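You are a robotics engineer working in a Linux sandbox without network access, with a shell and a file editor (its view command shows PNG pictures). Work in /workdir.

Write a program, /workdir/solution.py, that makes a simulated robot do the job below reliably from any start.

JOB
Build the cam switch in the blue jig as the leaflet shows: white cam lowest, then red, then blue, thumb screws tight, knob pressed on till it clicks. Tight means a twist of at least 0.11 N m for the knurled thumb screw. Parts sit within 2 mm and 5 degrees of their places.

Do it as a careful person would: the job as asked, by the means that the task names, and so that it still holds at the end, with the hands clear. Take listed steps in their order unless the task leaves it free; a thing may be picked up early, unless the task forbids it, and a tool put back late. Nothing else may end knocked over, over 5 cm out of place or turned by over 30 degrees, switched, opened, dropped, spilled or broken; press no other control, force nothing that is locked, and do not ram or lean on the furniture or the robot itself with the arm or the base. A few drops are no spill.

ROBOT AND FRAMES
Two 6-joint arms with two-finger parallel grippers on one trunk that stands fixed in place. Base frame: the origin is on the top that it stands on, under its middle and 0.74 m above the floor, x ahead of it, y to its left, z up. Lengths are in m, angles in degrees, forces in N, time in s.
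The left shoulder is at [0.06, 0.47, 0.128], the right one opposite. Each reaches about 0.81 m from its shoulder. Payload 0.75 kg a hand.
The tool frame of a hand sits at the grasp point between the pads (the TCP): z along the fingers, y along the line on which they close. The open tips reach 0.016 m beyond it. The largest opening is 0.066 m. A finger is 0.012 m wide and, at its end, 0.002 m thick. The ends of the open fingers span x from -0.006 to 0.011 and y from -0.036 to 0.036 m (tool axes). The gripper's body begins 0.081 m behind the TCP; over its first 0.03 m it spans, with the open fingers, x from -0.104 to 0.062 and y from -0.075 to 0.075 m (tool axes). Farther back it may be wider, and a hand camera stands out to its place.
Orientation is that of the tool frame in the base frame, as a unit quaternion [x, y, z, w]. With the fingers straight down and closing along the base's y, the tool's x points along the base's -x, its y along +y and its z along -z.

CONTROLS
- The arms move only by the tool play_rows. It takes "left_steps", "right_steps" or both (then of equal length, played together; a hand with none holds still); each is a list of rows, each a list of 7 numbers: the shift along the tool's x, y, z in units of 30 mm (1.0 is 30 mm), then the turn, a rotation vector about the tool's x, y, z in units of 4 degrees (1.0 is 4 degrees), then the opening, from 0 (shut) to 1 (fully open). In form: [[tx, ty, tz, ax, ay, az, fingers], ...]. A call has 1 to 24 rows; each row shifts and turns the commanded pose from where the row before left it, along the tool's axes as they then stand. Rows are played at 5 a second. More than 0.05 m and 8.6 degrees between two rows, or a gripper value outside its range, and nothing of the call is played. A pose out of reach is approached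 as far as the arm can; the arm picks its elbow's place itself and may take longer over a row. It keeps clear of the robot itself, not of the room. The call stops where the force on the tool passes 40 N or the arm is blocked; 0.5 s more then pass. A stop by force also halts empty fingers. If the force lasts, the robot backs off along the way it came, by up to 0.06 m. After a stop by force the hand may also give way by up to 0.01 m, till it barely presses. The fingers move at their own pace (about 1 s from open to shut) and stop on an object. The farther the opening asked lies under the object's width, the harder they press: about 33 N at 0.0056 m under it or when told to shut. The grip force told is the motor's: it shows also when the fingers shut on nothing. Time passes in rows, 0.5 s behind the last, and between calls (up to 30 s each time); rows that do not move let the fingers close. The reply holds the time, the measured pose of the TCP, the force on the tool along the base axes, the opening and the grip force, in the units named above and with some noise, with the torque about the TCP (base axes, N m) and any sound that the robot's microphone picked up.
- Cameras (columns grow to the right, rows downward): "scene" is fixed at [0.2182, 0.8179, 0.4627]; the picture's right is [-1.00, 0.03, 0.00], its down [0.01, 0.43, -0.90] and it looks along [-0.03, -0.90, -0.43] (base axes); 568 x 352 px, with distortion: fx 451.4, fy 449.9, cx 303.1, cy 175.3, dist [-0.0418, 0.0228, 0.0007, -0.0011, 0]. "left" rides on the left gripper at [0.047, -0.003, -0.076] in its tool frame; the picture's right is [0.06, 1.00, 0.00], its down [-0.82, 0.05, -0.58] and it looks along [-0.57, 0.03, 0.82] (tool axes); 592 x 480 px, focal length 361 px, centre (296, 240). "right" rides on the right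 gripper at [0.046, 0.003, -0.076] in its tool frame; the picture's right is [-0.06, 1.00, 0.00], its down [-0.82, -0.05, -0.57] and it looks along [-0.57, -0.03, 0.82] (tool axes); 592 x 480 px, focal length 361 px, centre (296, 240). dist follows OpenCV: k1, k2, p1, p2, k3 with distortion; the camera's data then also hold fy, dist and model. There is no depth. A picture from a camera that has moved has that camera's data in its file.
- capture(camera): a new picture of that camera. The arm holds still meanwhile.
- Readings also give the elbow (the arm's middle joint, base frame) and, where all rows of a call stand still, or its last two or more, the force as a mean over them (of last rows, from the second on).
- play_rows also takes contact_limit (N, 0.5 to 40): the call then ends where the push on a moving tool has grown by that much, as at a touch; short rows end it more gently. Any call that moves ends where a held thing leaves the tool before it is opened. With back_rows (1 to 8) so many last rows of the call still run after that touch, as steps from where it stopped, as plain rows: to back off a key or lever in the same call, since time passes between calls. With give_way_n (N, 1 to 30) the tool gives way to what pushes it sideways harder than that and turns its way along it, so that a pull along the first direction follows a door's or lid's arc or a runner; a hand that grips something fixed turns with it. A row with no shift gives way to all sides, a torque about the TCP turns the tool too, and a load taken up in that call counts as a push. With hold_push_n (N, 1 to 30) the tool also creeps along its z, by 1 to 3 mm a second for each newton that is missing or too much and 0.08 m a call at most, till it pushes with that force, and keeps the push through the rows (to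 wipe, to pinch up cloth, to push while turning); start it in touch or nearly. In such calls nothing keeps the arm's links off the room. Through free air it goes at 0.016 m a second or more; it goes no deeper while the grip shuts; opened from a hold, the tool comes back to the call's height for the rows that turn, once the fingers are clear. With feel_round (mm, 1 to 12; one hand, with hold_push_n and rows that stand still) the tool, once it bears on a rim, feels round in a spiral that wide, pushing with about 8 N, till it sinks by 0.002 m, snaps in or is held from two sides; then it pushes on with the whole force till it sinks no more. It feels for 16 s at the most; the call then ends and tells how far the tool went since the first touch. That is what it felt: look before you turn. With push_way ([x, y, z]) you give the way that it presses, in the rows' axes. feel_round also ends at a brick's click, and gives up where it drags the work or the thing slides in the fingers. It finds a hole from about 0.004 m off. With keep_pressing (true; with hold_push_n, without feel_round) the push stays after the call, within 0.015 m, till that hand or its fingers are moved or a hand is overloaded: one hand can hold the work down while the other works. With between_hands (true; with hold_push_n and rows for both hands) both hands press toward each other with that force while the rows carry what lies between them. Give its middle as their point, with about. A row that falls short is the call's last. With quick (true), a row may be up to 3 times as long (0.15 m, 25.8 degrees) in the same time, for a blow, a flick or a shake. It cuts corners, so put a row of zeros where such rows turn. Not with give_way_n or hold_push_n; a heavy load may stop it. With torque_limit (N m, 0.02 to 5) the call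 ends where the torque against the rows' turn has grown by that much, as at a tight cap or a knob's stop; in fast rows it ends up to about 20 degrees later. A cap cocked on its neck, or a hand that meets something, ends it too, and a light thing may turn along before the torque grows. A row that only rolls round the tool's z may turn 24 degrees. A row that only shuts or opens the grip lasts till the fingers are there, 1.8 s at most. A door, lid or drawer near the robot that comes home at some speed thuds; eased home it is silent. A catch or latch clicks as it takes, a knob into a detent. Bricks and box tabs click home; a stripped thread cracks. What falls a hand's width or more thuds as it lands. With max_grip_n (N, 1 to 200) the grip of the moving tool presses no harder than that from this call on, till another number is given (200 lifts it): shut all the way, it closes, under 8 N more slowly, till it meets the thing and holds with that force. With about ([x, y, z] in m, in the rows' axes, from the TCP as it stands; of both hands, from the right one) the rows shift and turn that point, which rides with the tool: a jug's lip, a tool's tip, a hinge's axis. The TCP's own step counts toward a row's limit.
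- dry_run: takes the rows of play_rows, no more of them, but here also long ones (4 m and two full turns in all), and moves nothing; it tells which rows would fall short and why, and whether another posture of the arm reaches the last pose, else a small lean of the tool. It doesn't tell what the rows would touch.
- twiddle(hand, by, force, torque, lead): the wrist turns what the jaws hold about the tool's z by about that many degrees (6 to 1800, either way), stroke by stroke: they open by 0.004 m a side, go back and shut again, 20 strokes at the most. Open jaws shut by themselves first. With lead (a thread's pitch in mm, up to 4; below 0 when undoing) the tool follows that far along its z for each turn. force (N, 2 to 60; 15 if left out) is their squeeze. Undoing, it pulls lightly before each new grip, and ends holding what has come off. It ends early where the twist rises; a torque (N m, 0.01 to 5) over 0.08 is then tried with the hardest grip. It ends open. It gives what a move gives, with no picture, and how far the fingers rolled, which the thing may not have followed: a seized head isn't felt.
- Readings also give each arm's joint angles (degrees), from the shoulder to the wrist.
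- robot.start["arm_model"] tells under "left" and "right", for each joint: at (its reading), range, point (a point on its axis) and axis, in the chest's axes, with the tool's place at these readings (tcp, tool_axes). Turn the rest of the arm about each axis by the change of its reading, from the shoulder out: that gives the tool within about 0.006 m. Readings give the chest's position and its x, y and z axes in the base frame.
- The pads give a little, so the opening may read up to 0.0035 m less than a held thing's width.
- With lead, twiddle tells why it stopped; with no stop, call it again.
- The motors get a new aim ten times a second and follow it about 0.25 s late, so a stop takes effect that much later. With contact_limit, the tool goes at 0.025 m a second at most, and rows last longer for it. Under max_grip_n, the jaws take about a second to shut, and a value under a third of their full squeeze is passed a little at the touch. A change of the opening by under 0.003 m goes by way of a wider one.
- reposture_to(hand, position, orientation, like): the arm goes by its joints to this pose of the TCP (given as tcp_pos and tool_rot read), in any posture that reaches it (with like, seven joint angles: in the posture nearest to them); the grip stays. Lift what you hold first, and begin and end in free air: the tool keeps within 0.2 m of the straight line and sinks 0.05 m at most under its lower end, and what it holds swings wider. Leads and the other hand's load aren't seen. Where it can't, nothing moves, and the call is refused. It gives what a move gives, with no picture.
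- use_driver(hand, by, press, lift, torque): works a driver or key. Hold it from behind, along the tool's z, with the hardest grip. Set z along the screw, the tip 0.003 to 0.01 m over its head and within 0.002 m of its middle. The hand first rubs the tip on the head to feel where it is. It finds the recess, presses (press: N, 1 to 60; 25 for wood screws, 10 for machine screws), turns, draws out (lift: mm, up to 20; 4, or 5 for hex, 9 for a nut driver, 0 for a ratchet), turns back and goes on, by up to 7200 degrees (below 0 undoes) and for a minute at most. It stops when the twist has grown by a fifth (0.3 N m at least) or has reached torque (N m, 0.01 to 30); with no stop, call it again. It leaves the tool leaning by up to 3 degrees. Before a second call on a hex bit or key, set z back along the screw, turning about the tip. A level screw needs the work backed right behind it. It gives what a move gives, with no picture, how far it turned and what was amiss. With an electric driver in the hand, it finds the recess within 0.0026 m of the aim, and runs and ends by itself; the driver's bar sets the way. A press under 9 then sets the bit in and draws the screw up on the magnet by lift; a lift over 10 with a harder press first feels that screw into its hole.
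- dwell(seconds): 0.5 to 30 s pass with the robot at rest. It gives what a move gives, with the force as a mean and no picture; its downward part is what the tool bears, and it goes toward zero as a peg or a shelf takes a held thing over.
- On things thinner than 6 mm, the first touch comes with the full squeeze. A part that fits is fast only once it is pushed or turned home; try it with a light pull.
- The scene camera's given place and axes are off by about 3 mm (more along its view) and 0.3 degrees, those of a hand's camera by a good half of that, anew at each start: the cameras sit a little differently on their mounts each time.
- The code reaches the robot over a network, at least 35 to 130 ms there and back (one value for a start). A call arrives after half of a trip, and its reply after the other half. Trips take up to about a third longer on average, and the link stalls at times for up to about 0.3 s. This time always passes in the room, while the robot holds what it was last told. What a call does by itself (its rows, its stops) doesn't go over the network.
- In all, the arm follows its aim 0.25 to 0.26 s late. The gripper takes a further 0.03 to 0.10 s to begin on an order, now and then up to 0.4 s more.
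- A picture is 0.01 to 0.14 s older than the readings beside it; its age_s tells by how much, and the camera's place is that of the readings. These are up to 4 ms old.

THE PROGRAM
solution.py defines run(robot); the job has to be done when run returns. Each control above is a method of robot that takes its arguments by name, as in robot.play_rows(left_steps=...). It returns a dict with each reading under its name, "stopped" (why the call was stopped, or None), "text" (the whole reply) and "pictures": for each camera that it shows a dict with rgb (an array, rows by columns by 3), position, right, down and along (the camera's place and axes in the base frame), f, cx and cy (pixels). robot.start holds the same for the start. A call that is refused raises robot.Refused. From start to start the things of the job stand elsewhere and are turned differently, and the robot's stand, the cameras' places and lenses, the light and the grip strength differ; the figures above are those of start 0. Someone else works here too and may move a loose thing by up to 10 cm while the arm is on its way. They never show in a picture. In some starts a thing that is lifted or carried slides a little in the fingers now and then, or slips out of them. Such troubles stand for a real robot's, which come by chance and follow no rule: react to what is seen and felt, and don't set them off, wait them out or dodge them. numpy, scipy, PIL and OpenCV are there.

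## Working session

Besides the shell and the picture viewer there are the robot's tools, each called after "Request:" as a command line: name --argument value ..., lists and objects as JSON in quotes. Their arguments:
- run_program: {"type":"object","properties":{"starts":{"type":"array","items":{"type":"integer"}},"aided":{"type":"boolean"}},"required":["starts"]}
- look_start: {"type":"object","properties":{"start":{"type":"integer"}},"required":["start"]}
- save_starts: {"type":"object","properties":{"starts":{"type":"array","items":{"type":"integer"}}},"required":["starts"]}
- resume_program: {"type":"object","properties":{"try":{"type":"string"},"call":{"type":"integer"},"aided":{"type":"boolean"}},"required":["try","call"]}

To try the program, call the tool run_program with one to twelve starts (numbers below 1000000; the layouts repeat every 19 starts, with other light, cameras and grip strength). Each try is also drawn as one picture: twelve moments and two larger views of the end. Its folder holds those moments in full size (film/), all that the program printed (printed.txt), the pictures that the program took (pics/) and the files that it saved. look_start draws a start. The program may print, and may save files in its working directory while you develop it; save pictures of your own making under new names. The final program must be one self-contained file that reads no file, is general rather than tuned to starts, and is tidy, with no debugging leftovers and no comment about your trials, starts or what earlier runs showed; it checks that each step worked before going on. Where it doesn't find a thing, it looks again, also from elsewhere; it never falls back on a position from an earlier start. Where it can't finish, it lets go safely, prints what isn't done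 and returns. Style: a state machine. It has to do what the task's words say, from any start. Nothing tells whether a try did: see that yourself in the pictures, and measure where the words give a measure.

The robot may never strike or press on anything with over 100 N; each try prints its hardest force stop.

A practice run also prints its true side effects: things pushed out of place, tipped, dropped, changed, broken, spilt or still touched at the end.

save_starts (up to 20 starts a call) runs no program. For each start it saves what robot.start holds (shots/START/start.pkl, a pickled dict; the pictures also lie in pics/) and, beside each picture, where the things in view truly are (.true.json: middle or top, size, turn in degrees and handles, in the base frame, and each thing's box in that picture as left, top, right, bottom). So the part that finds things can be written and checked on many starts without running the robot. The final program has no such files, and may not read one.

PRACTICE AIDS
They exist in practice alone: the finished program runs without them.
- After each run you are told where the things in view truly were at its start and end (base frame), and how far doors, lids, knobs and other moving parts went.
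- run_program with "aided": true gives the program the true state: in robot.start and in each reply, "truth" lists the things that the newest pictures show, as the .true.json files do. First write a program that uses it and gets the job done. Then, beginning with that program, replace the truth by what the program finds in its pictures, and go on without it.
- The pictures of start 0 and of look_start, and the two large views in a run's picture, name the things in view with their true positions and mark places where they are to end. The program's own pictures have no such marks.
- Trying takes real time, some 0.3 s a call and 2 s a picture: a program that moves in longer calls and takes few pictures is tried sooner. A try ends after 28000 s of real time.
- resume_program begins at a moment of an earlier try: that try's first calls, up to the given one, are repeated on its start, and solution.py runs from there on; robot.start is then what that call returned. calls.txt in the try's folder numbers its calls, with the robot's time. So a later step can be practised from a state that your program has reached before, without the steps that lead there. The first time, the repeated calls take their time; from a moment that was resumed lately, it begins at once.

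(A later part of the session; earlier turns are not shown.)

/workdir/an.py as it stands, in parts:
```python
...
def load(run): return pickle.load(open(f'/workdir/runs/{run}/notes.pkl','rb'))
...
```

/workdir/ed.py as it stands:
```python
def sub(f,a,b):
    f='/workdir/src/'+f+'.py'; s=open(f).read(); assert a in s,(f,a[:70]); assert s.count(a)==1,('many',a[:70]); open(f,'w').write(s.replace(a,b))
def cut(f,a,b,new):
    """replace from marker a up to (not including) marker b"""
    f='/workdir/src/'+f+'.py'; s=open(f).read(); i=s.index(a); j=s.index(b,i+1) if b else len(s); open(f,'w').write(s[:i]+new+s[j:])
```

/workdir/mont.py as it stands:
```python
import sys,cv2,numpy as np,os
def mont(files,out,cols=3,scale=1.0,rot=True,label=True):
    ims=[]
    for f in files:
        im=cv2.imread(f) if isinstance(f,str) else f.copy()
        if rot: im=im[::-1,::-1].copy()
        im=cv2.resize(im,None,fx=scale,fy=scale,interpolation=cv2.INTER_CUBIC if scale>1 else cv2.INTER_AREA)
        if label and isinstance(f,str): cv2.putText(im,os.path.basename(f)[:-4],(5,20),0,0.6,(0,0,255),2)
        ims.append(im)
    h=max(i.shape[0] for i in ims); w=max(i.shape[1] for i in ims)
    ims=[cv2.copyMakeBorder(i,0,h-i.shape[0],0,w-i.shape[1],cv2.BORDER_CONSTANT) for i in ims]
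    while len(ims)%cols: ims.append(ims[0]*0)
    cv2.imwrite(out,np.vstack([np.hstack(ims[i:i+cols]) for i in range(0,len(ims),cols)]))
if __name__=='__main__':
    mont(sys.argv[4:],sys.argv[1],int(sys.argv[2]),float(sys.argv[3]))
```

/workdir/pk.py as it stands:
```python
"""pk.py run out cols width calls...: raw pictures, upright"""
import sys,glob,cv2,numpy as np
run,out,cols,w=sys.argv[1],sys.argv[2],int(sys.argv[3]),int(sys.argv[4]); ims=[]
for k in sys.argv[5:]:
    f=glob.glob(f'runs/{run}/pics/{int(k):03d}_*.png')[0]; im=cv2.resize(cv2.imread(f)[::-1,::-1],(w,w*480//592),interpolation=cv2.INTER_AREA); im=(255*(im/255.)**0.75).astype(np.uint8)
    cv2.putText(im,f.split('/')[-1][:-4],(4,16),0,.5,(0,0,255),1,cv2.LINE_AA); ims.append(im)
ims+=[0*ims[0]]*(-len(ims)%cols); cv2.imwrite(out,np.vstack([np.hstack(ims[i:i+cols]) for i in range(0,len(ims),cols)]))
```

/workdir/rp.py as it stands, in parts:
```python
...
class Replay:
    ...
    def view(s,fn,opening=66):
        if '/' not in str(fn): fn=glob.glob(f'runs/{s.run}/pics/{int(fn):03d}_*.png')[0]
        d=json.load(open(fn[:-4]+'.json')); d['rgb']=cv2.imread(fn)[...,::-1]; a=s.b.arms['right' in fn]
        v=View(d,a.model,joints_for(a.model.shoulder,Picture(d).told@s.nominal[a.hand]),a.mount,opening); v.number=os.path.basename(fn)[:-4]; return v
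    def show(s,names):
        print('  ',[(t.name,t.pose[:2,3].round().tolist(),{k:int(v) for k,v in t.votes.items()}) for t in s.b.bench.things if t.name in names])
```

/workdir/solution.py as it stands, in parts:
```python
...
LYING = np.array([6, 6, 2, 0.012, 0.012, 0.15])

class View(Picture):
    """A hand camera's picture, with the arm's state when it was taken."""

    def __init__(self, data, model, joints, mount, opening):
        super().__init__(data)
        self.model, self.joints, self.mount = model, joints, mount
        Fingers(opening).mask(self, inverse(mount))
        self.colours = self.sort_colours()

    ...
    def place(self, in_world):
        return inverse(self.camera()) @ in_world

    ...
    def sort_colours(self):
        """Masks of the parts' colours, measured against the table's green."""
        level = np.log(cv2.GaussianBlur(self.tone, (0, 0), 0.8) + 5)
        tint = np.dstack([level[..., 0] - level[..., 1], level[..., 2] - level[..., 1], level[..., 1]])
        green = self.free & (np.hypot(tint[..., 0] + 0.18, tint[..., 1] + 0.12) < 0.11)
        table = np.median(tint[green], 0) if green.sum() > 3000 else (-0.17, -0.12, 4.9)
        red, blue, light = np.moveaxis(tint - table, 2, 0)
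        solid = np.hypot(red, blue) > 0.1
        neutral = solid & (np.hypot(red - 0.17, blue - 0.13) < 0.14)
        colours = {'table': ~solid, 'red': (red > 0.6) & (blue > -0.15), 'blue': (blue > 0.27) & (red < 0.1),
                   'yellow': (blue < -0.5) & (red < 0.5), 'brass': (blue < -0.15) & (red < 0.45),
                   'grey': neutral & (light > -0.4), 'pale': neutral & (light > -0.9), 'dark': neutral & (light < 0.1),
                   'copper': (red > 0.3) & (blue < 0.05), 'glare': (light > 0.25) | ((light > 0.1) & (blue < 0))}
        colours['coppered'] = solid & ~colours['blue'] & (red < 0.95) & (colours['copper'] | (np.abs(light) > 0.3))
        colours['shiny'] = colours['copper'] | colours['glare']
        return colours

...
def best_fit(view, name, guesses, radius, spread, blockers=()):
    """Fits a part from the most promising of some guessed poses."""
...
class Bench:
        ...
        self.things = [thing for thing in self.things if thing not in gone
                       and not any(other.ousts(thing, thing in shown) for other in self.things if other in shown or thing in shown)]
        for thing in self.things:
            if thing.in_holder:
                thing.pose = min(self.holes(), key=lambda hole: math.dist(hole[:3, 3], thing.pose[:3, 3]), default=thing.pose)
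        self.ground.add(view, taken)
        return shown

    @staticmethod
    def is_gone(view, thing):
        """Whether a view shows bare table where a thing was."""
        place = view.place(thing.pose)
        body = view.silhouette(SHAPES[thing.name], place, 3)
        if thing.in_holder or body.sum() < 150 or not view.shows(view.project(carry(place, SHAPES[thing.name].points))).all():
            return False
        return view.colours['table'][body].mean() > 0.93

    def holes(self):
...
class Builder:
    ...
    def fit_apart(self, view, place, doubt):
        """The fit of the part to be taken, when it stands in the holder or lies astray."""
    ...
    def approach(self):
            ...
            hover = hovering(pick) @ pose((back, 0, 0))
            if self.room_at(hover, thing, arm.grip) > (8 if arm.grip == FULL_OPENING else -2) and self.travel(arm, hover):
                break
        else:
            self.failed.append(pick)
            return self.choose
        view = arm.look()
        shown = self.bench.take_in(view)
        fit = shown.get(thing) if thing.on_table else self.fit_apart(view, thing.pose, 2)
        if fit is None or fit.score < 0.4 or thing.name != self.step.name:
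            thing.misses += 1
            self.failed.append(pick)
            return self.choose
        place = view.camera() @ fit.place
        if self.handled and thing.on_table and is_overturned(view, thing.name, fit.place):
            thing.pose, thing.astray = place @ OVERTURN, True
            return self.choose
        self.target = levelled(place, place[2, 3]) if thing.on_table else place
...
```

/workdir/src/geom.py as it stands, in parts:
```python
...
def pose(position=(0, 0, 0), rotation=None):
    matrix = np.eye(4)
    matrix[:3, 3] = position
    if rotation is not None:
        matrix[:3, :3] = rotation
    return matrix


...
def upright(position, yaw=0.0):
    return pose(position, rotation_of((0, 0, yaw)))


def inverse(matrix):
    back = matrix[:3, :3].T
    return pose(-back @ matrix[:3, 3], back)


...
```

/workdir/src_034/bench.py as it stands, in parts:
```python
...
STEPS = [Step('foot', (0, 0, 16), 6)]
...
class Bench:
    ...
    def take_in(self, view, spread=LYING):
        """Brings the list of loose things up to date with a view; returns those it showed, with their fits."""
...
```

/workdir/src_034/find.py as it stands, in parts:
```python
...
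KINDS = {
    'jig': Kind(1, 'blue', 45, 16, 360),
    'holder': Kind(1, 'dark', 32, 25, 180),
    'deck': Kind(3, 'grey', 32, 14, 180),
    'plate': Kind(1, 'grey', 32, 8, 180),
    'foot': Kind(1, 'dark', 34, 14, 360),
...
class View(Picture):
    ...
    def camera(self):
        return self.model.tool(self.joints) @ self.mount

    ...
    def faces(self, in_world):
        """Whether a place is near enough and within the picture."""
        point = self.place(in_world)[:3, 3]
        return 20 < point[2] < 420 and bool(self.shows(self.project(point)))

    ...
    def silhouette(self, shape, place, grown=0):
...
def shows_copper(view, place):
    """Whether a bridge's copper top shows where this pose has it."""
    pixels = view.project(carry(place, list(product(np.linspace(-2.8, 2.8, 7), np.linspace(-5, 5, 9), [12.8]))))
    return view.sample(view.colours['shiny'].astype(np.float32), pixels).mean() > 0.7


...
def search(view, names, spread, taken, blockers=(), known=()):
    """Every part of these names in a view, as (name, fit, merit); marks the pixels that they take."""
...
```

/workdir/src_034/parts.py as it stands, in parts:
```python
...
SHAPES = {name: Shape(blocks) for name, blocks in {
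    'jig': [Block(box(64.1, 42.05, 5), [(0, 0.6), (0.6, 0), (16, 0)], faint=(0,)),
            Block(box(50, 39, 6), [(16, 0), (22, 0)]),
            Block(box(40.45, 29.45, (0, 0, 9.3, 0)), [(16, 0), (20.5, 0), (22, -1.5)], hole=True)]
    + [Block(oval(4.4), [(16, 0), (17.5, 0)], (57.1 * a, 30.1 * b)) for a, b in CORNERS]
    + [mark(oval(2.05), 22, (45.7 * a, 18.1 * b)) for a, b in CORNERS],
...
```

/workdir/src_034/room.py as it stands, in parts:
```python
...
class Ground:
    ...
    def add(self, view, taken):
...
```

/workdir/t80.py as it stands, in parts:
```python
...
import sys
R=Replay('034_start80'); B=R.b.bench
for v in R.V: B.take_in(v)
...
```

View /workdir/v/a.png

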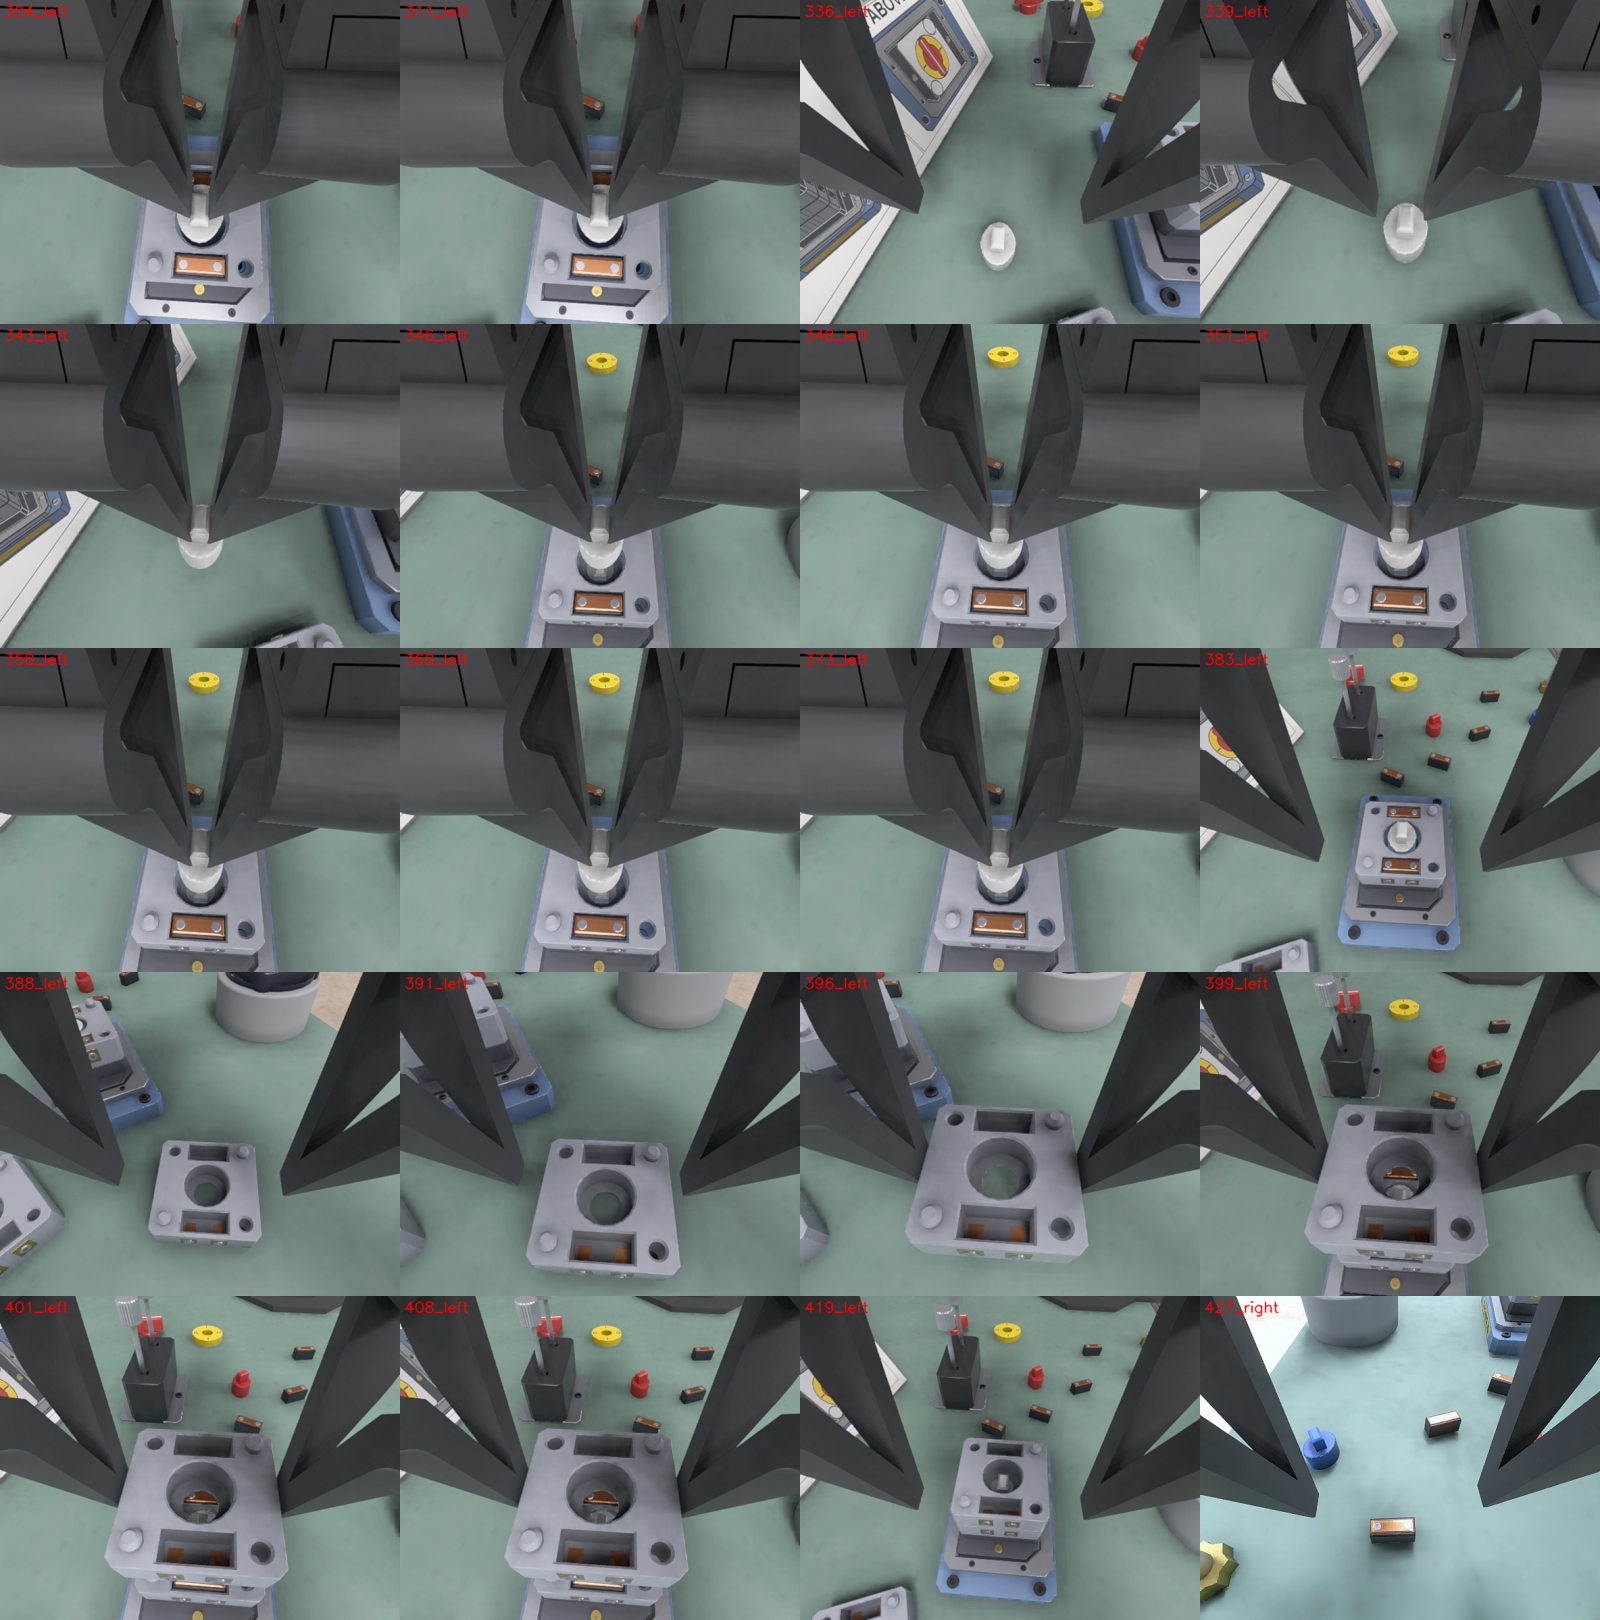

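```bash
cd /workdir; export OMP_NUM_THREADS=1; python pk.py 034_start89 v/a.png 4 400 449 458 463 465 486 491 493 510 520 524 527 530; cat > tint.py <<'E'
import glob,cv2,numpy as np,os,re,sys,pickle
from an import *
out=[]
seen=set()
for d in sorted(glob.glob('runs/0*_start*'),reverse=True):
    s=int(d.split('start')[1])
    fs=[f for f in glob.glob(d+'/pics/*.png') if 'scene' not in f and '/000' not in f]
    if s in seen or len(fs)<60: continue
    seen.add(s)
    for h in ('left','right'):
        g=sorted((f for f in fs if h in f),key=lambda f:int(os.path.basename(f).split('_')[0]))
        g=g[:7]+g[7::max(1,len(g)//12)][:13]
        for f in g:
            out.append((s,h,f,cv2.resize(cv2.imread(f)[...,::-1],(148,120),interpolation=cv2.INTER_AREA)))
pickle.dump(out,open('/tmp/small.pkl','wb')); print(len(out),sorted(seen))
E
time python tint.py; grep -n "tone" src/track.py src/model.py src/geom.py | head -20
```

```text
1378 [48, 57, 58, 59, 60, 61, 62, 63, 64, 65, 66, 67, 68, 69, 70, 71, 72, 73, 74, 75, 76, 77, 78, 79, 80, 81, 82, 84, 88, 89, 90, 91, 92, 93, 94, 108]
src/track.py:12:        self.tone = cv2.GaussianBlur(self.rgb.astype(np.float32), (0, 0), 0.5)
src/track.py:43:        profile = self.sample(self.tone, grid).mean(2)
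src/track.py:141:    dx = cv2.Sobel(picture.tone, cv2.CV_32F, 1, 0, scale=1 / 8)
src/track.py:142:    dy = cv2.Sobel(picture.tone, cv2.CV_32F, 0, 1, scale=1 / 8)
src/track.py:145:    size = np.clip((size * 8 / np.sqrt(picture.tone.mean(2) + 8) - 1) / 5, 0, 1) * picture.free
real	0m15.905s
user	0m12.193s
sys	0m0.631s
```

View /workdir/v/a.png

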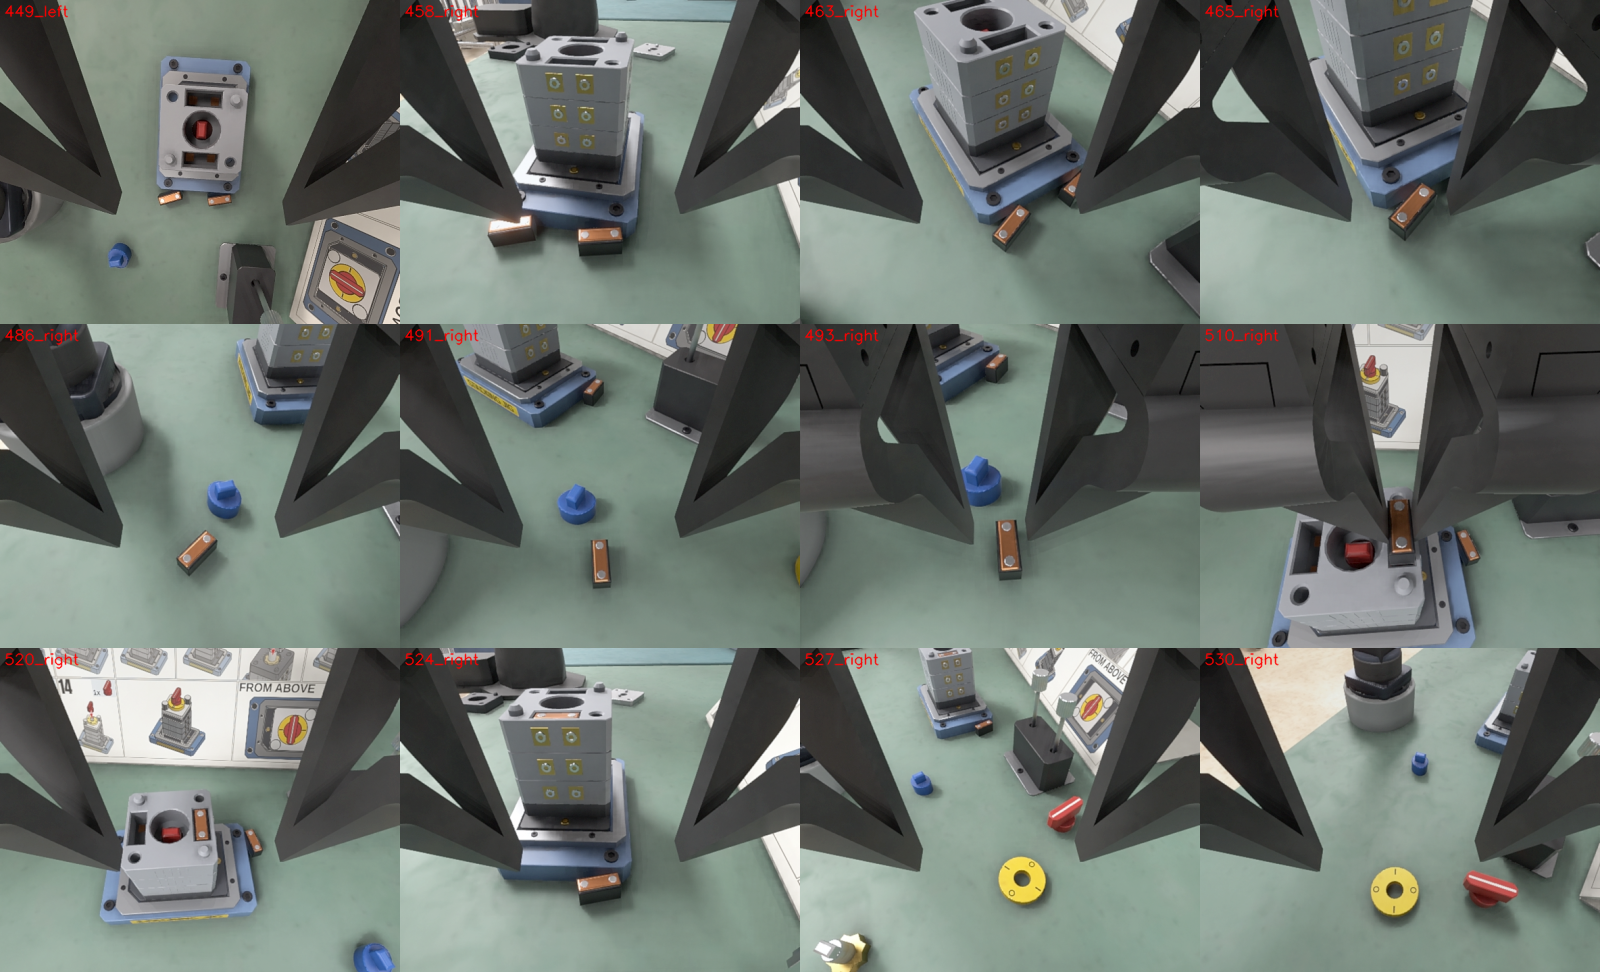

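```bash
cd /workdir; export OMP_NUM_THREADS=1; cat > t89.py <<'E'
from rp import *
import sys
R=Replay('034_start89'); B=R.b.bench
G=search.__globals__; m0=G['merit']
def merit(view,name,fit,taken):
    r=m0(view,name,fit,taken)
    w=(view.camera()@fit.place)[:3,3]
    if name=='bridge' and fit.score>.4 and math.dist(w[:2],(200,0))<45:
        shape,kind=SHAPES[name],KINDS[name]
        facing = shape.facing(inverse(fit.place)[:3, 3])
        inside = view.silhouette(shape, fit.place) & view.free
        around = view.silhouette(shape, fit.place, 7) & ~view.silhouette(shape, fit.place, 2) & view.free & ~taken
        t=view.colours['table']
        print('   ',view.number,w.round(),round(fit.score,2),round(fit.count/shape.weights[facing].sum(),2),'col',round((view.colours[kind.colour]&~taken)[inside].mean(),2),'tin',round(t[inside].mean(),2),'tar',round(t[around].mean(),2),'taken',round(taken[inside].mean(),2),shows_copper(view,fit.place),round(r))
    return r
G['merit']=merit
for v in R.V: B.take_in(v)
R.show(['bridge'])
B.built=[(s.name,upright(s.seat,0)) for s in STEPS[:10]]
for n in (458,463,486,491,524,527):
    v=R.view(n); print(n)
    sh=B.take_in(v); R.show(['bridge']); print([t.name for t in sh])
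E
time python t89.py 2>&1 | grep -v Warn
```

```text
    011_left [165.  -9.  -0.] 0.79 0.84 col 0.42 tin 0.07 tar 1.0 taken 0.48 True 32
    011_left [217.  -9.  -1.] 0.81 0.77 col 0.34 tin 0.03 tar 1.0 taken 0.61 True 36
    014_left [165.  -8.   0.] 0.82 0.77 col 0.24 tin 0.07 tar 1.0 taken 0.66 True 0
    016_left [165. -10.  -1.] 0.76 0.58 col 0.15 tin 0.04 tar 1.0 taken 0.77 True 0
    016_left [217.  -8.   0.] 0.81 0.65 col 0.09 tin 0.01 tar 1.0 taken 0.82 True 0
    039_left [165. -10.  -1.] 0.79 0.79 col 0.43 tin 0.06 tar 1.0 taken 0.46 True 35
    039_left [216.  -7.   1.] 0.83 0.77 col 0.34 tin 0.02 tar 1.0 taken 0.57 True 34
    042_left [217.  -7.  -1.] 0.81 0.76 col 0.38 tin 0.06 tar 1.0 taken 0.54 True 35
    042_left [165.  -8.  -0.] 0.76 0.39 col 0.36 tin 0.01 tar 1.0 taken 0.58 True 0
    051_right [165.  -8.   0.] 0.82 0.9 col 0.84 tin 0.04 tar 0.98 taken 0.04 True 31
    051_right [217.  -7.  -0.] 0.82 1.0 col 0.78 tin 0.08 tar 0.99 taken 0.06 True 40
    054_right [166.  -9.   0.] 0.84 1.0 col 0.79 tin 0.1 tar 0.97 taken 0.02 True 51
    054_right [217.  -7.   1.] 0.86 0.49 col 0.56 tin 0.26 tar 0.88 taken 0.0 False 0
    054_right [166.  -9.   0.] 0.83 1.0 col 0.79 tin 0.1 tar 0.97 taken 0.02 True 50
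   [('bridge', [162.0, -52.0], {'bridge': 354}), ('bridge', [100.0, -24.0], {'bridge': 169}), ('bridge', [103.0, -171.0], {'bridge': 129}), ('bridge', [-13.0, 81.0], {'bridge': 81}), ('bridge', [217.0, -7.0], {'bridge': 39}), ('bridge', [166.0, -9.0], {'bridge': 81})]
458
    458_right [164.  -9.   1.] 0.66 0.79 col 0.84 tin 0.01 tar 0.88 taken 0.13 True 19
    458_right [215.  -7.  -1.] 0.7 1.0 col 0.29 tin 0.41 tar 0.92 taken 0.3 True 0
    458_right [215.  -7.  -1.] 0.69 1.0 col 0.29 tin 0.41 tar 0.92 taken 0.3 True 0
    458_right [164.  -9.   1.] 0.66 0.79 col 0.84 tin 0.01 tar 0.88 taken 0.13 True 19
   [('bridge', [162.0, -52.0], {'bridge': 354}), ('bridge', [100.0, -24.0], {'bridge': 169}), ('bridge', [103.0, -171.0], {'bridge': 129}), ('bridge', [-13.0, 81.0], {'bridge': 81}), ('bridge', [217.0, -7.0], {'bridge': 39}), ('bridge', [164.0, -9.0], {'bridge': 100})]
['plate', 'bridge']
463
    463_right [165.  -8.   1.] 0.8 1.0 col 0.57 tin 0.25 tar 1.0 taken 0.11 True 45
    463_right [216.  -7.   1.] 0.77 0.38 col 0.39 tin 0.41 tar 1.0 taken 0.16 False 0
    463_right [165.  -8.   1.] 0.81 1.0 col 0.57 tin 0.26 tar 1.0 taken 0.11 True 45
   [('bridge', [162.0, -52.0], {'bridge': 354}), ('bridge', [100.0, -24.0], {'bridge': 169}), ('bridge', [103.0, -171.0], {'bridge': 129}), ('bridge', [-13.0, 81.0], {'bridge': 81}), ('bridge', [217.0, -7.0], {'bridge': 39}), ('bridge', [165.0, -8.0], {'bridge': 146})]
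['bridge']
486
   [('bridge', [162.0, -52.0], {'bridge': 354}), ('bridge', [103.0, -171.0], {'bridge': 129}), ('bridge', [-13.0, 81.0], {'bridge': 81}), ('bridge', [217.0, -7.0], {'bridge': 39}), ('bridge', [165.0, -8.0], {'bridge': 146}), ('bridge', [93.0, -114.0], {'bridge': 50})]
['bridge', 'blue cam']
491
    491_right [217.  -7.   0.] 0.76 1.0 col 0.24 tin 0.36 tar 1.0 taken 0.39 True 0
    491_right [219.  -6.  -1.] 0.77 1.0 col 0.25 tin 0.36 tar 1.0 taken 0.39 True 0
    491_right [218.  -7.  -1.] 0.77 1.0 col 0.25 tin 0.36 tar 1.0 taken 0.39 True 0
   [('bridge', [103.0, -171.0], {'bridge': 129}), ('bridge', [-13.0, 81.0], {'bridge': 81}), ('bridge', [217.0, -7.0], {'bridge': 39}), ('bridge', [165.0, -8.0], {'bridge': 146}), ('bridge', [94.0, -114.0], {'bridge': 100})]
['bridge', 'blue cam']
524
    524_right [216.  -7.  -1.] 0.7 1.0 col 0.28 tin 0.39 tar 0.95 taken 0.31 True 0
    524_right [216.  -7.  -1.] 0.67 1.0 col 0.28 tin 0.39 tar 0.95 taken 0.31 True 0
   [('bridge', [103.0, -171.0], {'bridge': 129}), ('bridge', [-13.0, 81.0], {'bridge': 81}), ('bridge', [217.0, -7.0], {'bridge': 39}), ('bridge', [165.0, -8.0], {'bridge': 146}), ('bridge', [94.0, -114.0], {'bridge': 100})]
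['housing']
527
    527_right [216.  -7.  -1.] 0.77 1.0 col 0.02 tin 0.42 tar 1.0 taken 0.65 True 0
    527_right [164.   3.   2.] 0.41 0.63 col 0.0 tin 0.04 tar 1.0 taken 0.99 False 0
   [('bridge', [103.0, -171.0], {'bridge': 129}), ('bridge', [-13.0, 81.0], {'bridge': 81}), ('bridge', [217.0, -7.0], {'bridge': 39}), ('bridge', [165.0, -8.0], {'bridge': 146}), ('bridge', [94.0, -114.0], {'bridge': 100})]
['holder', 'knob', 'dial ring', 'star wheel', 'blue cam']
real	1m12.072s
user	1m11.871s
sys	0m0.235s
```

```bash
cd /workdir; export OMP_NUM_THREADS=1; cat > tint2.py <<'E'
import pickle,cv2,numpy as np,collections
D=pickle.load(open('/tmp/small.pkl','rb'))
res=collections.defaultdict(list)
for s,h,f,im in D:
    level=np.log(im.astype(np.float32)+5); t=np.dstack([level[...,0]-level[...,1],level[...,2]-level[...,1],level[...,1]]).reshape(-1,3)
    g=t[(t[:,0]+t[:,1]<-0.15)&(t[:,0]+t[:,1]>-0.5)&(abs(t[:,0]-t[:,1])<0.6)&(t[:,2]>4.2)]
    if len(g)<500: continue
    res[s,h].append(np.median(g,0))
for k in sorted(res):
    a=np.array(res[k]); m=np.median(a,0)
    print(k[0],k[1][0],m.round(2),np.abs(a-m)[:,:2].max(0).round(2),'%.2f'%np.hypot(m[0]+.18,m[1]+.12),end=' | ' if k[1]=='left' else '\n')
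E
python tint2.py
```

```text
48 l [-0.2  -0.07  4.84] [0.02 0.01] 0.05 | 48 r [-0.25  0.    5.12] [0.02 0.01] 0.14
57 l [-0.17 -0.11  4.93] [0.02 0.01] 0.01 | 57 r [-0.2  -0.11  4.88] [0.02 0.01] 0.02
58 l [-0.21 -0.03  4.89] [0.01 0.01] 0.10 | 58 r [-0.22 -0.05  4.81] [0.01 0.01] 0.08
59 l [-0.19 -0.07  4.92] [0.01 0.01] 0.05 | 59 r [-0.21 -0.1   4.88] [0.02 0.01] 0.03
60 l [-0.19 -0.14  4.98] [0.01 0.01] 0.02 | 60 r [-0.16 -0.11  5.11] [0.03 0.02] 0.02
61 l [-0.14 -0.08  4.9 ] [0.01 0.01] 0.06 | 61 r [-0.16 -0.1   4.87] [0.01 0.01] 0.02
62 l [-0.25 -0.05  4.77] [0.01 0.01] 0.10 | 62 r [-0.12 -0.12  4.87] [0.02 0.01] 0.06
63 l [-0.17 -0.11  4.97] [0.01 0.01] 0.01 | 63 r [-0.19 -0.14  4.88] [0.02 0.01] 0.02
64 l [-0.2  -0.09  4.77] [0.02 0.01] 0.03 | 64 r [-0.2  -0.1   4.92] [0.02 0.01] 0.03
65 l [-0.15 -0.15  4.92] [0.02 0.02] 0.04 | 65 r [-0.16 -0.15  4.8 ] [0.02 0.01] 0.03
66 l [-0.19 -0.06  4.98] [0.02 0.01] 0.06 | 66 r [-0.23 -0.02  4.92] [0.02 0.02] 0.11
67 l [-0.16 -0.09  5.18] [0.02 0.01] 0.03 | 67 r [-0.16 -0.09  5.03] [0.02 0.01] 0.04
68 l [-0.16 -0.1   4.94] [0.01 0.01] 0.03 | 68 r [-0.14 -0.08  5.09] [0.02 0.01] 0.06
69 l [-0.21 -0.08  4.77] [0.03 0.01] 0.05 | 69 r [-0.15 -0.08  4.96] [0.02 0.02] 0.04
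70 l [-0.19 -0.08  4.96] [0.01 0.01] 0.04 | 70 r [-0.12 -0.07  5.11] [0.02 0.01] 0.07
71 l [-0.21 -0.12  4.83] [0.01 0.  ] 0.03 | 71 r [-0.2  -0.14  4.93] [0.01 0.01] 0.03
72 l [-0.13 -0.14  4.86] [0.01 0.01] 0.06 | 72 r [-0.19 -0.12  4.82] [0.01 0.01] 0.01
73 l [-0.16 -0.1   4.88] [0. 0.] 0.03 | 73 r [-0.18 -0.12  4.74] [0.02 0.01] 0.00
74 l [-0.19 -0.11  4.7 ] [0.01 0.01] 0.02 | 74 r [-0.28 -0.08  4.73] [0.03 0.02] 0.10
75 l [-0.21 -0.08  4.93] [0.01 0.01] 0.06 | 75 r [-0.14 -0.1   5.02] [0.02 0.01] 0.04
76 l [-0.23 -0.06  4.91] [0.03 0.02] 0.08 | 76 r [-0.22 -0.1   4.84] [0.03 0.02] 0.05
77 l [-0.26 -0.04  4.87] [0.03 0.02] 0.12 | 77 r [-0.26 -0.08  4.85] [0.03 0.02] 0.10
78 l [-0.2  -0.06  4.82] [0.01 0.01] 0.07 | 78 r [-0.22 -0.07  4.76] [0.03 0.02] 0.07
79 l [-0.24 -0.08  5.  ] [0.01 0.01] 0.07 | 79 r [-0.18 -0.08  5.09] [0.03 0.02] 0.04
80 l [-0.12 -0.12  4.89] [0.01 0.01] 0.06 | 80 r [-0.01 -0.21  4.84] [0.02 0.01] 0.19
81 l [-0.15 -0.15  4.95] [0.01 0.01] 0.04 | 81 r [-0.16 -0.11  5.06] [0.02 0.01] 0.02
82 l [-0.14 -0.16  4.9 ] [0.01 0.01] 0.06 | 82 r [-0.19 -0.16  4.79] [0.01 0.01] 0.05
84 l [-0.19 -0.07  4.79] [0.01 0.01] 0.06 | 84 r [-0.21 -0.09  4.81] [0.01 0.  ] 0.04
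88 l [-0.19 -0.11  4.78] [0.02 0.01] 0.02 | 88 r [-0.2   0.    5.18] [0.03 0.02] 0.12
89 l [-0.14 -0.16  4.68] [0.03 0.02] 0.06 | 89 r [-0.17 -0.11  4.89] [0.03 0.02] 0.02
90 l [-0.22 -0.04  4.97] [0.01 0.01] 0.08 | 90 r [-0.2  -0.1   4.84] [0.02 0.01] 0.03
91 l [-0.18 -0.1   4.96] [0.01 0.01] 0.02 | 91 r [-0.1  -0.16  4.82] [0.02 0.01] 0.09
92 l [-0.14 -0.11  5.08] [0.02 0.01] 0.04 | 92 r [-0.13 -0.16  4.97] [0.01 0.01] 0.07
93 l [-0.12 -0.11  5.  ] [0.01 0.01] 0.06 | 93 r [-0.17 -0.1   4.86] [0.02 0.01] 0.02
94 l [-0.18 -0.11  4.98] [0.01 0.01] 0.01 | 94 r [-0.15 -0.08  4.98] [0.02 0.02] 0.05
108 l [-0.2  -0.1   4.71] [0.01 0.01] 0.02 | 108 r [-0.18 -0.09  5.01] [0.01 0.01] 0.03
```

```bash
cd /workdir; export OMP_NUM_THREADS=1; cat > e1.py <<'E'
from ed import *
sub('find','''        """Masks of the parts' colours, measured against the table's green."""''','''        """Masks of the parts' colours, measured against the table's green, however warm or cool the picture is."""''')
sub('find','''        green = self.free & (np.hypot(tint[..., 0] + 0.18, tint[..., 1] + 0.12) < 0.11)
        table = np.median(tint[green], 0) if green.sum() > 3000 else (-0.17, -0.12, 4.9)
''','''        table = table_tint(tint[self.free])
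''')
sub('find','''class View(Picture):''','''def table_tint(tints):
    """The commonest greenish one of these tints, each the logarithm of red over green, blue over green and green."""
    greenness, warmth = -tints[:, 0] - tints[:, 1], tints[:, 0] - tints[:, 1]
    green = tints[(0.14 < greenness) & (greenness < 0.55) & (np.abs(warmth + 0.05) < 0.5) & (tints[:, 2] > 4)]
    if len(green) < 3000:
        return np.array([-0.17, -0.12, 4.9])
    counts, *edges = np.histogram2d(green[:, 0], green[:, 1], 50, [(-0.6, 0.4)] * 2)
    peak = np.unravel_index(cv2.GaussianBlur(counts, (0, 0), 1.5).argmax(), counts.shape)
    commonest = [edge[index] + 0.01 for edge, index in zip(edges, peak)]
    return np.median(tints[np.linalg.norm(tints[:, :2] - commonest, axis=1) < 0.1], 0)


class View(Picture):''')
sub('bench','''    @staticmethod
    def is_gone(''','''    def find_again(self, view, thing):
        """The fit of a known thing that a view does not set off from its neighbours; or None."""
        fit = best_fit(view, thing.name, [view.place(thing.pose)], 5, LYING)
        inside = view.silhouette(SHAPES[thing.name], fit.place) & view.free
        if thing not in self.things or fit.score < 0.62 or inside.sum() < 300:
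            return None
        if thing.name == 'bridge':
            return fit if shows_copper(view, fit.place) else None
        return fit if view.colours[KINDS[thing.name].colour][inside].mean() > 0.4 else None

    @staticmethod
    def is_gone(''')
sub('job','''        fit = shown.get(thing) if thing.on_table else self.fit_apart(view, thing.pose, 2)
''','''        if thing.on_table:
            fit = shown.get(thing) or self.bench.find_again(view, thing)
        else:
            fit = self.fit_apart(view, thing.pose, 2)
''')
E
python e1.py; cp solution.py solution_034.py; head -12 an.py; grep -n "class Fit" -A8 src/track.py
```

```text
"""an.py RUN [steps a-b] [-v]: timeline.   show(): overlays"""
import pickle,sys,glob,json,os
for f_ in ('geom','kin','model','track','parts','find','astray','arm','room','bench','job'): exec(open(f'/workdir/src/{f_}.py').read())
s_=open('/workdir/pmodels.py').read(); exec(s_[s_.index('def loadpic'):])
from mont import mont
np.set_printoptions(linewidth=220,suppress=True,precision=1)
I=np.eye(4)
def note(*a): pass
def note_fit(*a): pass
def dq(s): return np.r_[s[:3],np.degrees(s[3:])]
def load(run): return pickle.load(open(f'/workdir/runs/{run}/notes.pkl','rb'))
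def pic_file(run,N,number):
89:class Fit:
90-    """A pose found in a picture, how sure it is, and the share of the expected edges that were there."""
91-
92-    def __init__(self, place, information, score, count):
93-        self.place, self.information, self.score, self.count = place, information, score, count
94-
95-
96-def fit_edges(picture, members, guess, spread, blockers=(), reaches=(8, 4, 2), start=None):
97-    """Moves a guessed pose till the group's edges lie on the picture's; spread is how far it may be off."""
```

```bash
cd /workdir; export OMP_NUM_THREADS=1; cat > tint3.py <<'E'
from an import *
import collections
D=pickle.load(open('/tmp/small.pkl','rb'))
for r in ('034_start80','034_start48','034_start89'):
    for f in sorted(glob.glob(f'runs/{r}/pics/*.png'))[::2]:
        if 'scene' in f or '/000' in f: continue
        D.append((int(r[9:]),'left' if 'left' in f else 'right',f,cv2.resize(cv2.imread(f)[...,::-1],(148,120),interpolation=cv2.INTER_AREA)))
res=collections.defaultdict(list)
for s,h,f,im in D:
    level=np.log(im.astype(np.float32)+5); t=np.dstack([level[...,0]-level[...,1],level[...,2]-level[...,1],level[...,1]]).reshape(-1,3)
    t=np.repeat(t,16,0)
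    g=np.hypot(t[:,0]+.18,t[:,1]+.12)<.11; old=np.median(t[g],0) if g.sum()>3000 else np.array([-.17,-.12,4.9])
    res[s,h].append((f,table_tint(t),old))
bad=0
for k in sorted(res):
    a=np.array([x[1] for x in res[k]]); m=np.median(a,0); o=np.array([x[2] for x in res[k]])
    d=np.abs(a-m)[:,:2].max(1); do=np.abs(a-o).max(0)
    if d.max()>.04 or do.max()>.04: print(k,len(a),['%.2f'%x for x in m],'vs old',['%.2f'%x for x in do],[(res[k][i][0].split('/')[-1],'%.2f'%d[i]) for i in np.nonzero(d>.04)[0]][:5])
E
time python tint3.py
```

```text
(48, 'right') 90 ['-0.24', '0.01', '5.11'] vs old ['0.12', '0.13', '1.15'] []
(57, 'right') 18 ['-0.20', '-0.11', '4.82'] vs old ['0.00', '0.00', '0.07'] []
(58, 'left') 19 ['-0.21', '-0.03', '4.87'] vs old ['0.01', '0.01', '0.09'] []
(59, 'left') 19 ['-0.19', '-0.07', '4.91'] vs old ['0.00', '0.00', '0.04'] []
(59, 'right') 18 ['-0.21', '-0.10', '4.87'] vs old ['0.00', '0.00', '0.05'] []
(62, 'right') 19 ['-0.12', '-0.12', '4.85'] vs old ['0.01', '0.00', '0.10'] []
(63, 'left') 19 ['-0.16', '-0.11', '4.91'] vs old ['0.01', '0.00', '0.06'] []
(63, 'right') 20 ['-0.19', '-0.14', '4.87'] vs old ['0.00', '0.00', '0.04'] []
(65, 'left') 19 ['-0.15', '-0.15', '4.87'] vs old ['0.01', '0.00', '0.13'] []
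(66, 'left') 19 ['-0.19', '-0.06', '4.98'] vs old ['0.00', '0.00', '0.09'] []
(66, 'right') 19 ['-0.23', '-0.02', '4.91'] vs old ['0.02', '0.02', '0.21'] []
(68, 'right') 20 ['-0.13', '-0.08', '5.08'] vs old ['0.01', '0.00', '0.06'] []
(69, 'right') 19 ['-0.15', '-0.08', '4.94'] vs old ['0.00', '0.00', '0.06'] []
(71, 'left') 19 ['-0.21', '-0.11', '4.79'] vs old ['0.02', '0.01', '0.46'] []
(71, 'right') 19 ['-0.20', '-0.14', '4.92'] vs old ['0.01', '0.00', '0.12'] []
(72, 'left') 20 ['-0.13', '-0.14', '4.84'] vs old ['0.01', '0.00', '0.08'] []
(74, 'left') 19 ['-0.19', '-0.11', '4.66'] vs old ['0.00', '0.00', '0.04'] []
(74, 'right') 19 ['-0.27', '-0.08', '4.70'] vs old ['0.02', '0.01', '0.22'] []
(77, 'left') 19 ['-0.26', '-0.04', '4.83'] vs old ['0.11', '0.01', '1.48'] []
(77, 'right') 19 ['-0.26', '-0.08', '4.84'] vs old ['0.01', '0.01', '0.08'] []
(78, 'left') 19 ['-0.19', '-0.05', '4.77'] vs old ['0.00', '0.00', '0.08'] []
(80, 'right') 86 ['-0.01', '-0.21', '4.84'] vs old ['0.18', '0.10', '0.19'] []
(82, 'left') 19 ['-0.13', '-0.16', '4.86'] vs old ['0.01', '0.00', '0.13'] []
(82, 'right') 19 ['-0.19', '-0.16', '4.77'] vs old ['0.01', '0.00', '0.07'] []
(88, 'right') 20 ['-0.19', '0.00', '5.18'] vs old ['0.04', '0.13', '0.52'] []
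(89, 'left') 60 ['-0.14', '-0.16', '4.67'] vs old ['0.01', '0.00', '0.04'] []
(90, 'left') 19 ['-0.21', '-0.04', '4.96'] vs old ['0.01', '0.01', '0.08'] []
(91, 'right') 19 ['-0.10', '-0.15', '4.80'] vs old ['0.01', '0.01', '0.05'] []
(92, 'left') 20 ['-0.14', '-0.11', '5.06'] vs old ['0.01', '0.00', '0.06'] []
(93, 'left') 19 ['-0.12', '-0.11', '4.96'] vs old ['0.01', '0.00', '0.06'] []
real	0m49.146s
user	0m39.874s
sys	0m9.079s
```

```bash
cd /workdir; export OMP_NUM_THREADS=1; cat > t3.py <<'E'
from rp import *
import sys
run,names,nb,pics=sys.argv[1],sys.argv[2].split(','),int(sys.argv[3]),sys.argv[4:]
R=Replay(run); B=R.b.bench
for v in R.V: B.take_in(v)
print(run,[(t.name,t.pose[:2,3].round().astype(int).tolist(),int(t.votes[t.name])) for t in B.things])
B.built=[(s.name,upright(s.seat,0)) for s in STEPS[:nb]]
for n in pics:
    v=R.view(n); sh=B.take_in(v)
    ag=[(t.name,t.pose[:2,3].round().tolist(),round(f.score,2)) for t in B.things if t not in sh and t.on_table and v.faces(t.pose) for f in [B.find_again(v,t)] if f]
    print(n,[(t.name,t.pose[:2,3].round().tolist()) for t in sh if t.name in names],'again',ag)
E
(python t3.py 034_start80 deck 1 124 129 136 > o1.txt 2>&1; python t3.py 034_start89 bridge 10 458 524 > o3.txt 2>&1) & python t3.py 034_start48 bridge 6 427 432 437 > o2.txt 2>&1;  python pk.py 034_start48 v/a.png 4 400 234 236 244 247 249 256 262 269 271 279 281 288 295 300 302 304; wait; cat o1.txt o2.txt o3.txt
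```

```text
034_start80 [('star wheel', [265, 283], 216), ('blue cam', [222, 259], 294), ('foot', [256, -61], 836), ('bridge', [187, 144], 200), ('bridge', [158, 113], 286), ('red cam', [278, 174], 244), ('bridge', [264, 102], 175), ('bridge', [216, 104], 219), ('holder', [47, 143], 536), ('deck', [13, -145], 525), ('knob', [6, 220], 310), ('white cam', [149, 53], 248), ('bridge', [117, 238], 109), ('dial ring', [131, 291], 247), ('bridge', [41, 62], 90), ('housing', [235, -302], 742), ('deck', [224, -171], 904), ('deck', [144, -314], 780), ('plate', [-57, -245], 79)]
124 [('deck', [142.0, -317.0]), ('deck', [222.0, -174.0])] again []
129 [('deck', [223.0, -173.0])] again []
136 [('deck', [224.0, -172.0])] again []
034_start48 [('plate', [346, 307], 486), ('deck', [272, 118], 1341), ('deck', [155, 157], 787), ('foot', [41, 140], 716), ('holder', [253, -146], 624), ('white cam', [73, -41], 212), ('blue cam', [24, -188], 154), ('bridge', [106, -152], 128), ('bridge', [121, -46], 170), ('red cam', [162, -164], 195), ('bridge', [157, -102], 276), ('bridge', [209, -76], 339), ('bridge', [34, -87], 108), ('deck', [139, 292], 578), ('housing', [40, 281], 306), ('bridge', [79, -234], 130), ('dial ring', [204, -274], 185), ('star wheel', [-13, -268], 83), ('knob', [287, -276], 197)]
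427 [('bridge', [107.0, -153.0]), ('bridge', [81.0, -237.0])] again [('bridge', [157.0, -102.0], 0.91), ('star wheel', [-13.0, -268.0], 0.82)]
432 [('bridge', [209.0, -75.0])] again [('deck', [272.0, 118.0], 0.7), ('holder', [253.0, -146.0], 0.71)]
437 [('bridge', [210.0, -75.0])] again [('bridge', [157.0, -102.0], 0.9)]
034_start89 [('deck', [229, 186], 1361), ('white cam', [139, 72], 416), ('foot', [70, 107], 928), ('deck', [45, 205], 646), ('red cam', [41, -98], 154), ('bridge', [162, -52], 354), ('blue cam', [114, -77], 156), ('bridge', [100, -24], 169), ('bridge', [103, -171], 129), ('bridge', [-13, 81], 81), ('housing', [2, 334], 162), ('plate', [243, 366], 280), ('deck', [146, 351], 345), ('holder', [253, -99], 626), ('knob', [237, -185], 315), ('star wheel', [26, -224], 164), ('dial ring', [169, -222], 249), ('bridge', [217, -7], 39), ('bridge', [166, -9], 81)]
458 [('bridge', [164.0, -9.0])] again [('bridge', [217.0, -7.0], 0.69)]
524 [] again [('bridge', [217.0, -7.0], 0.66)]
```

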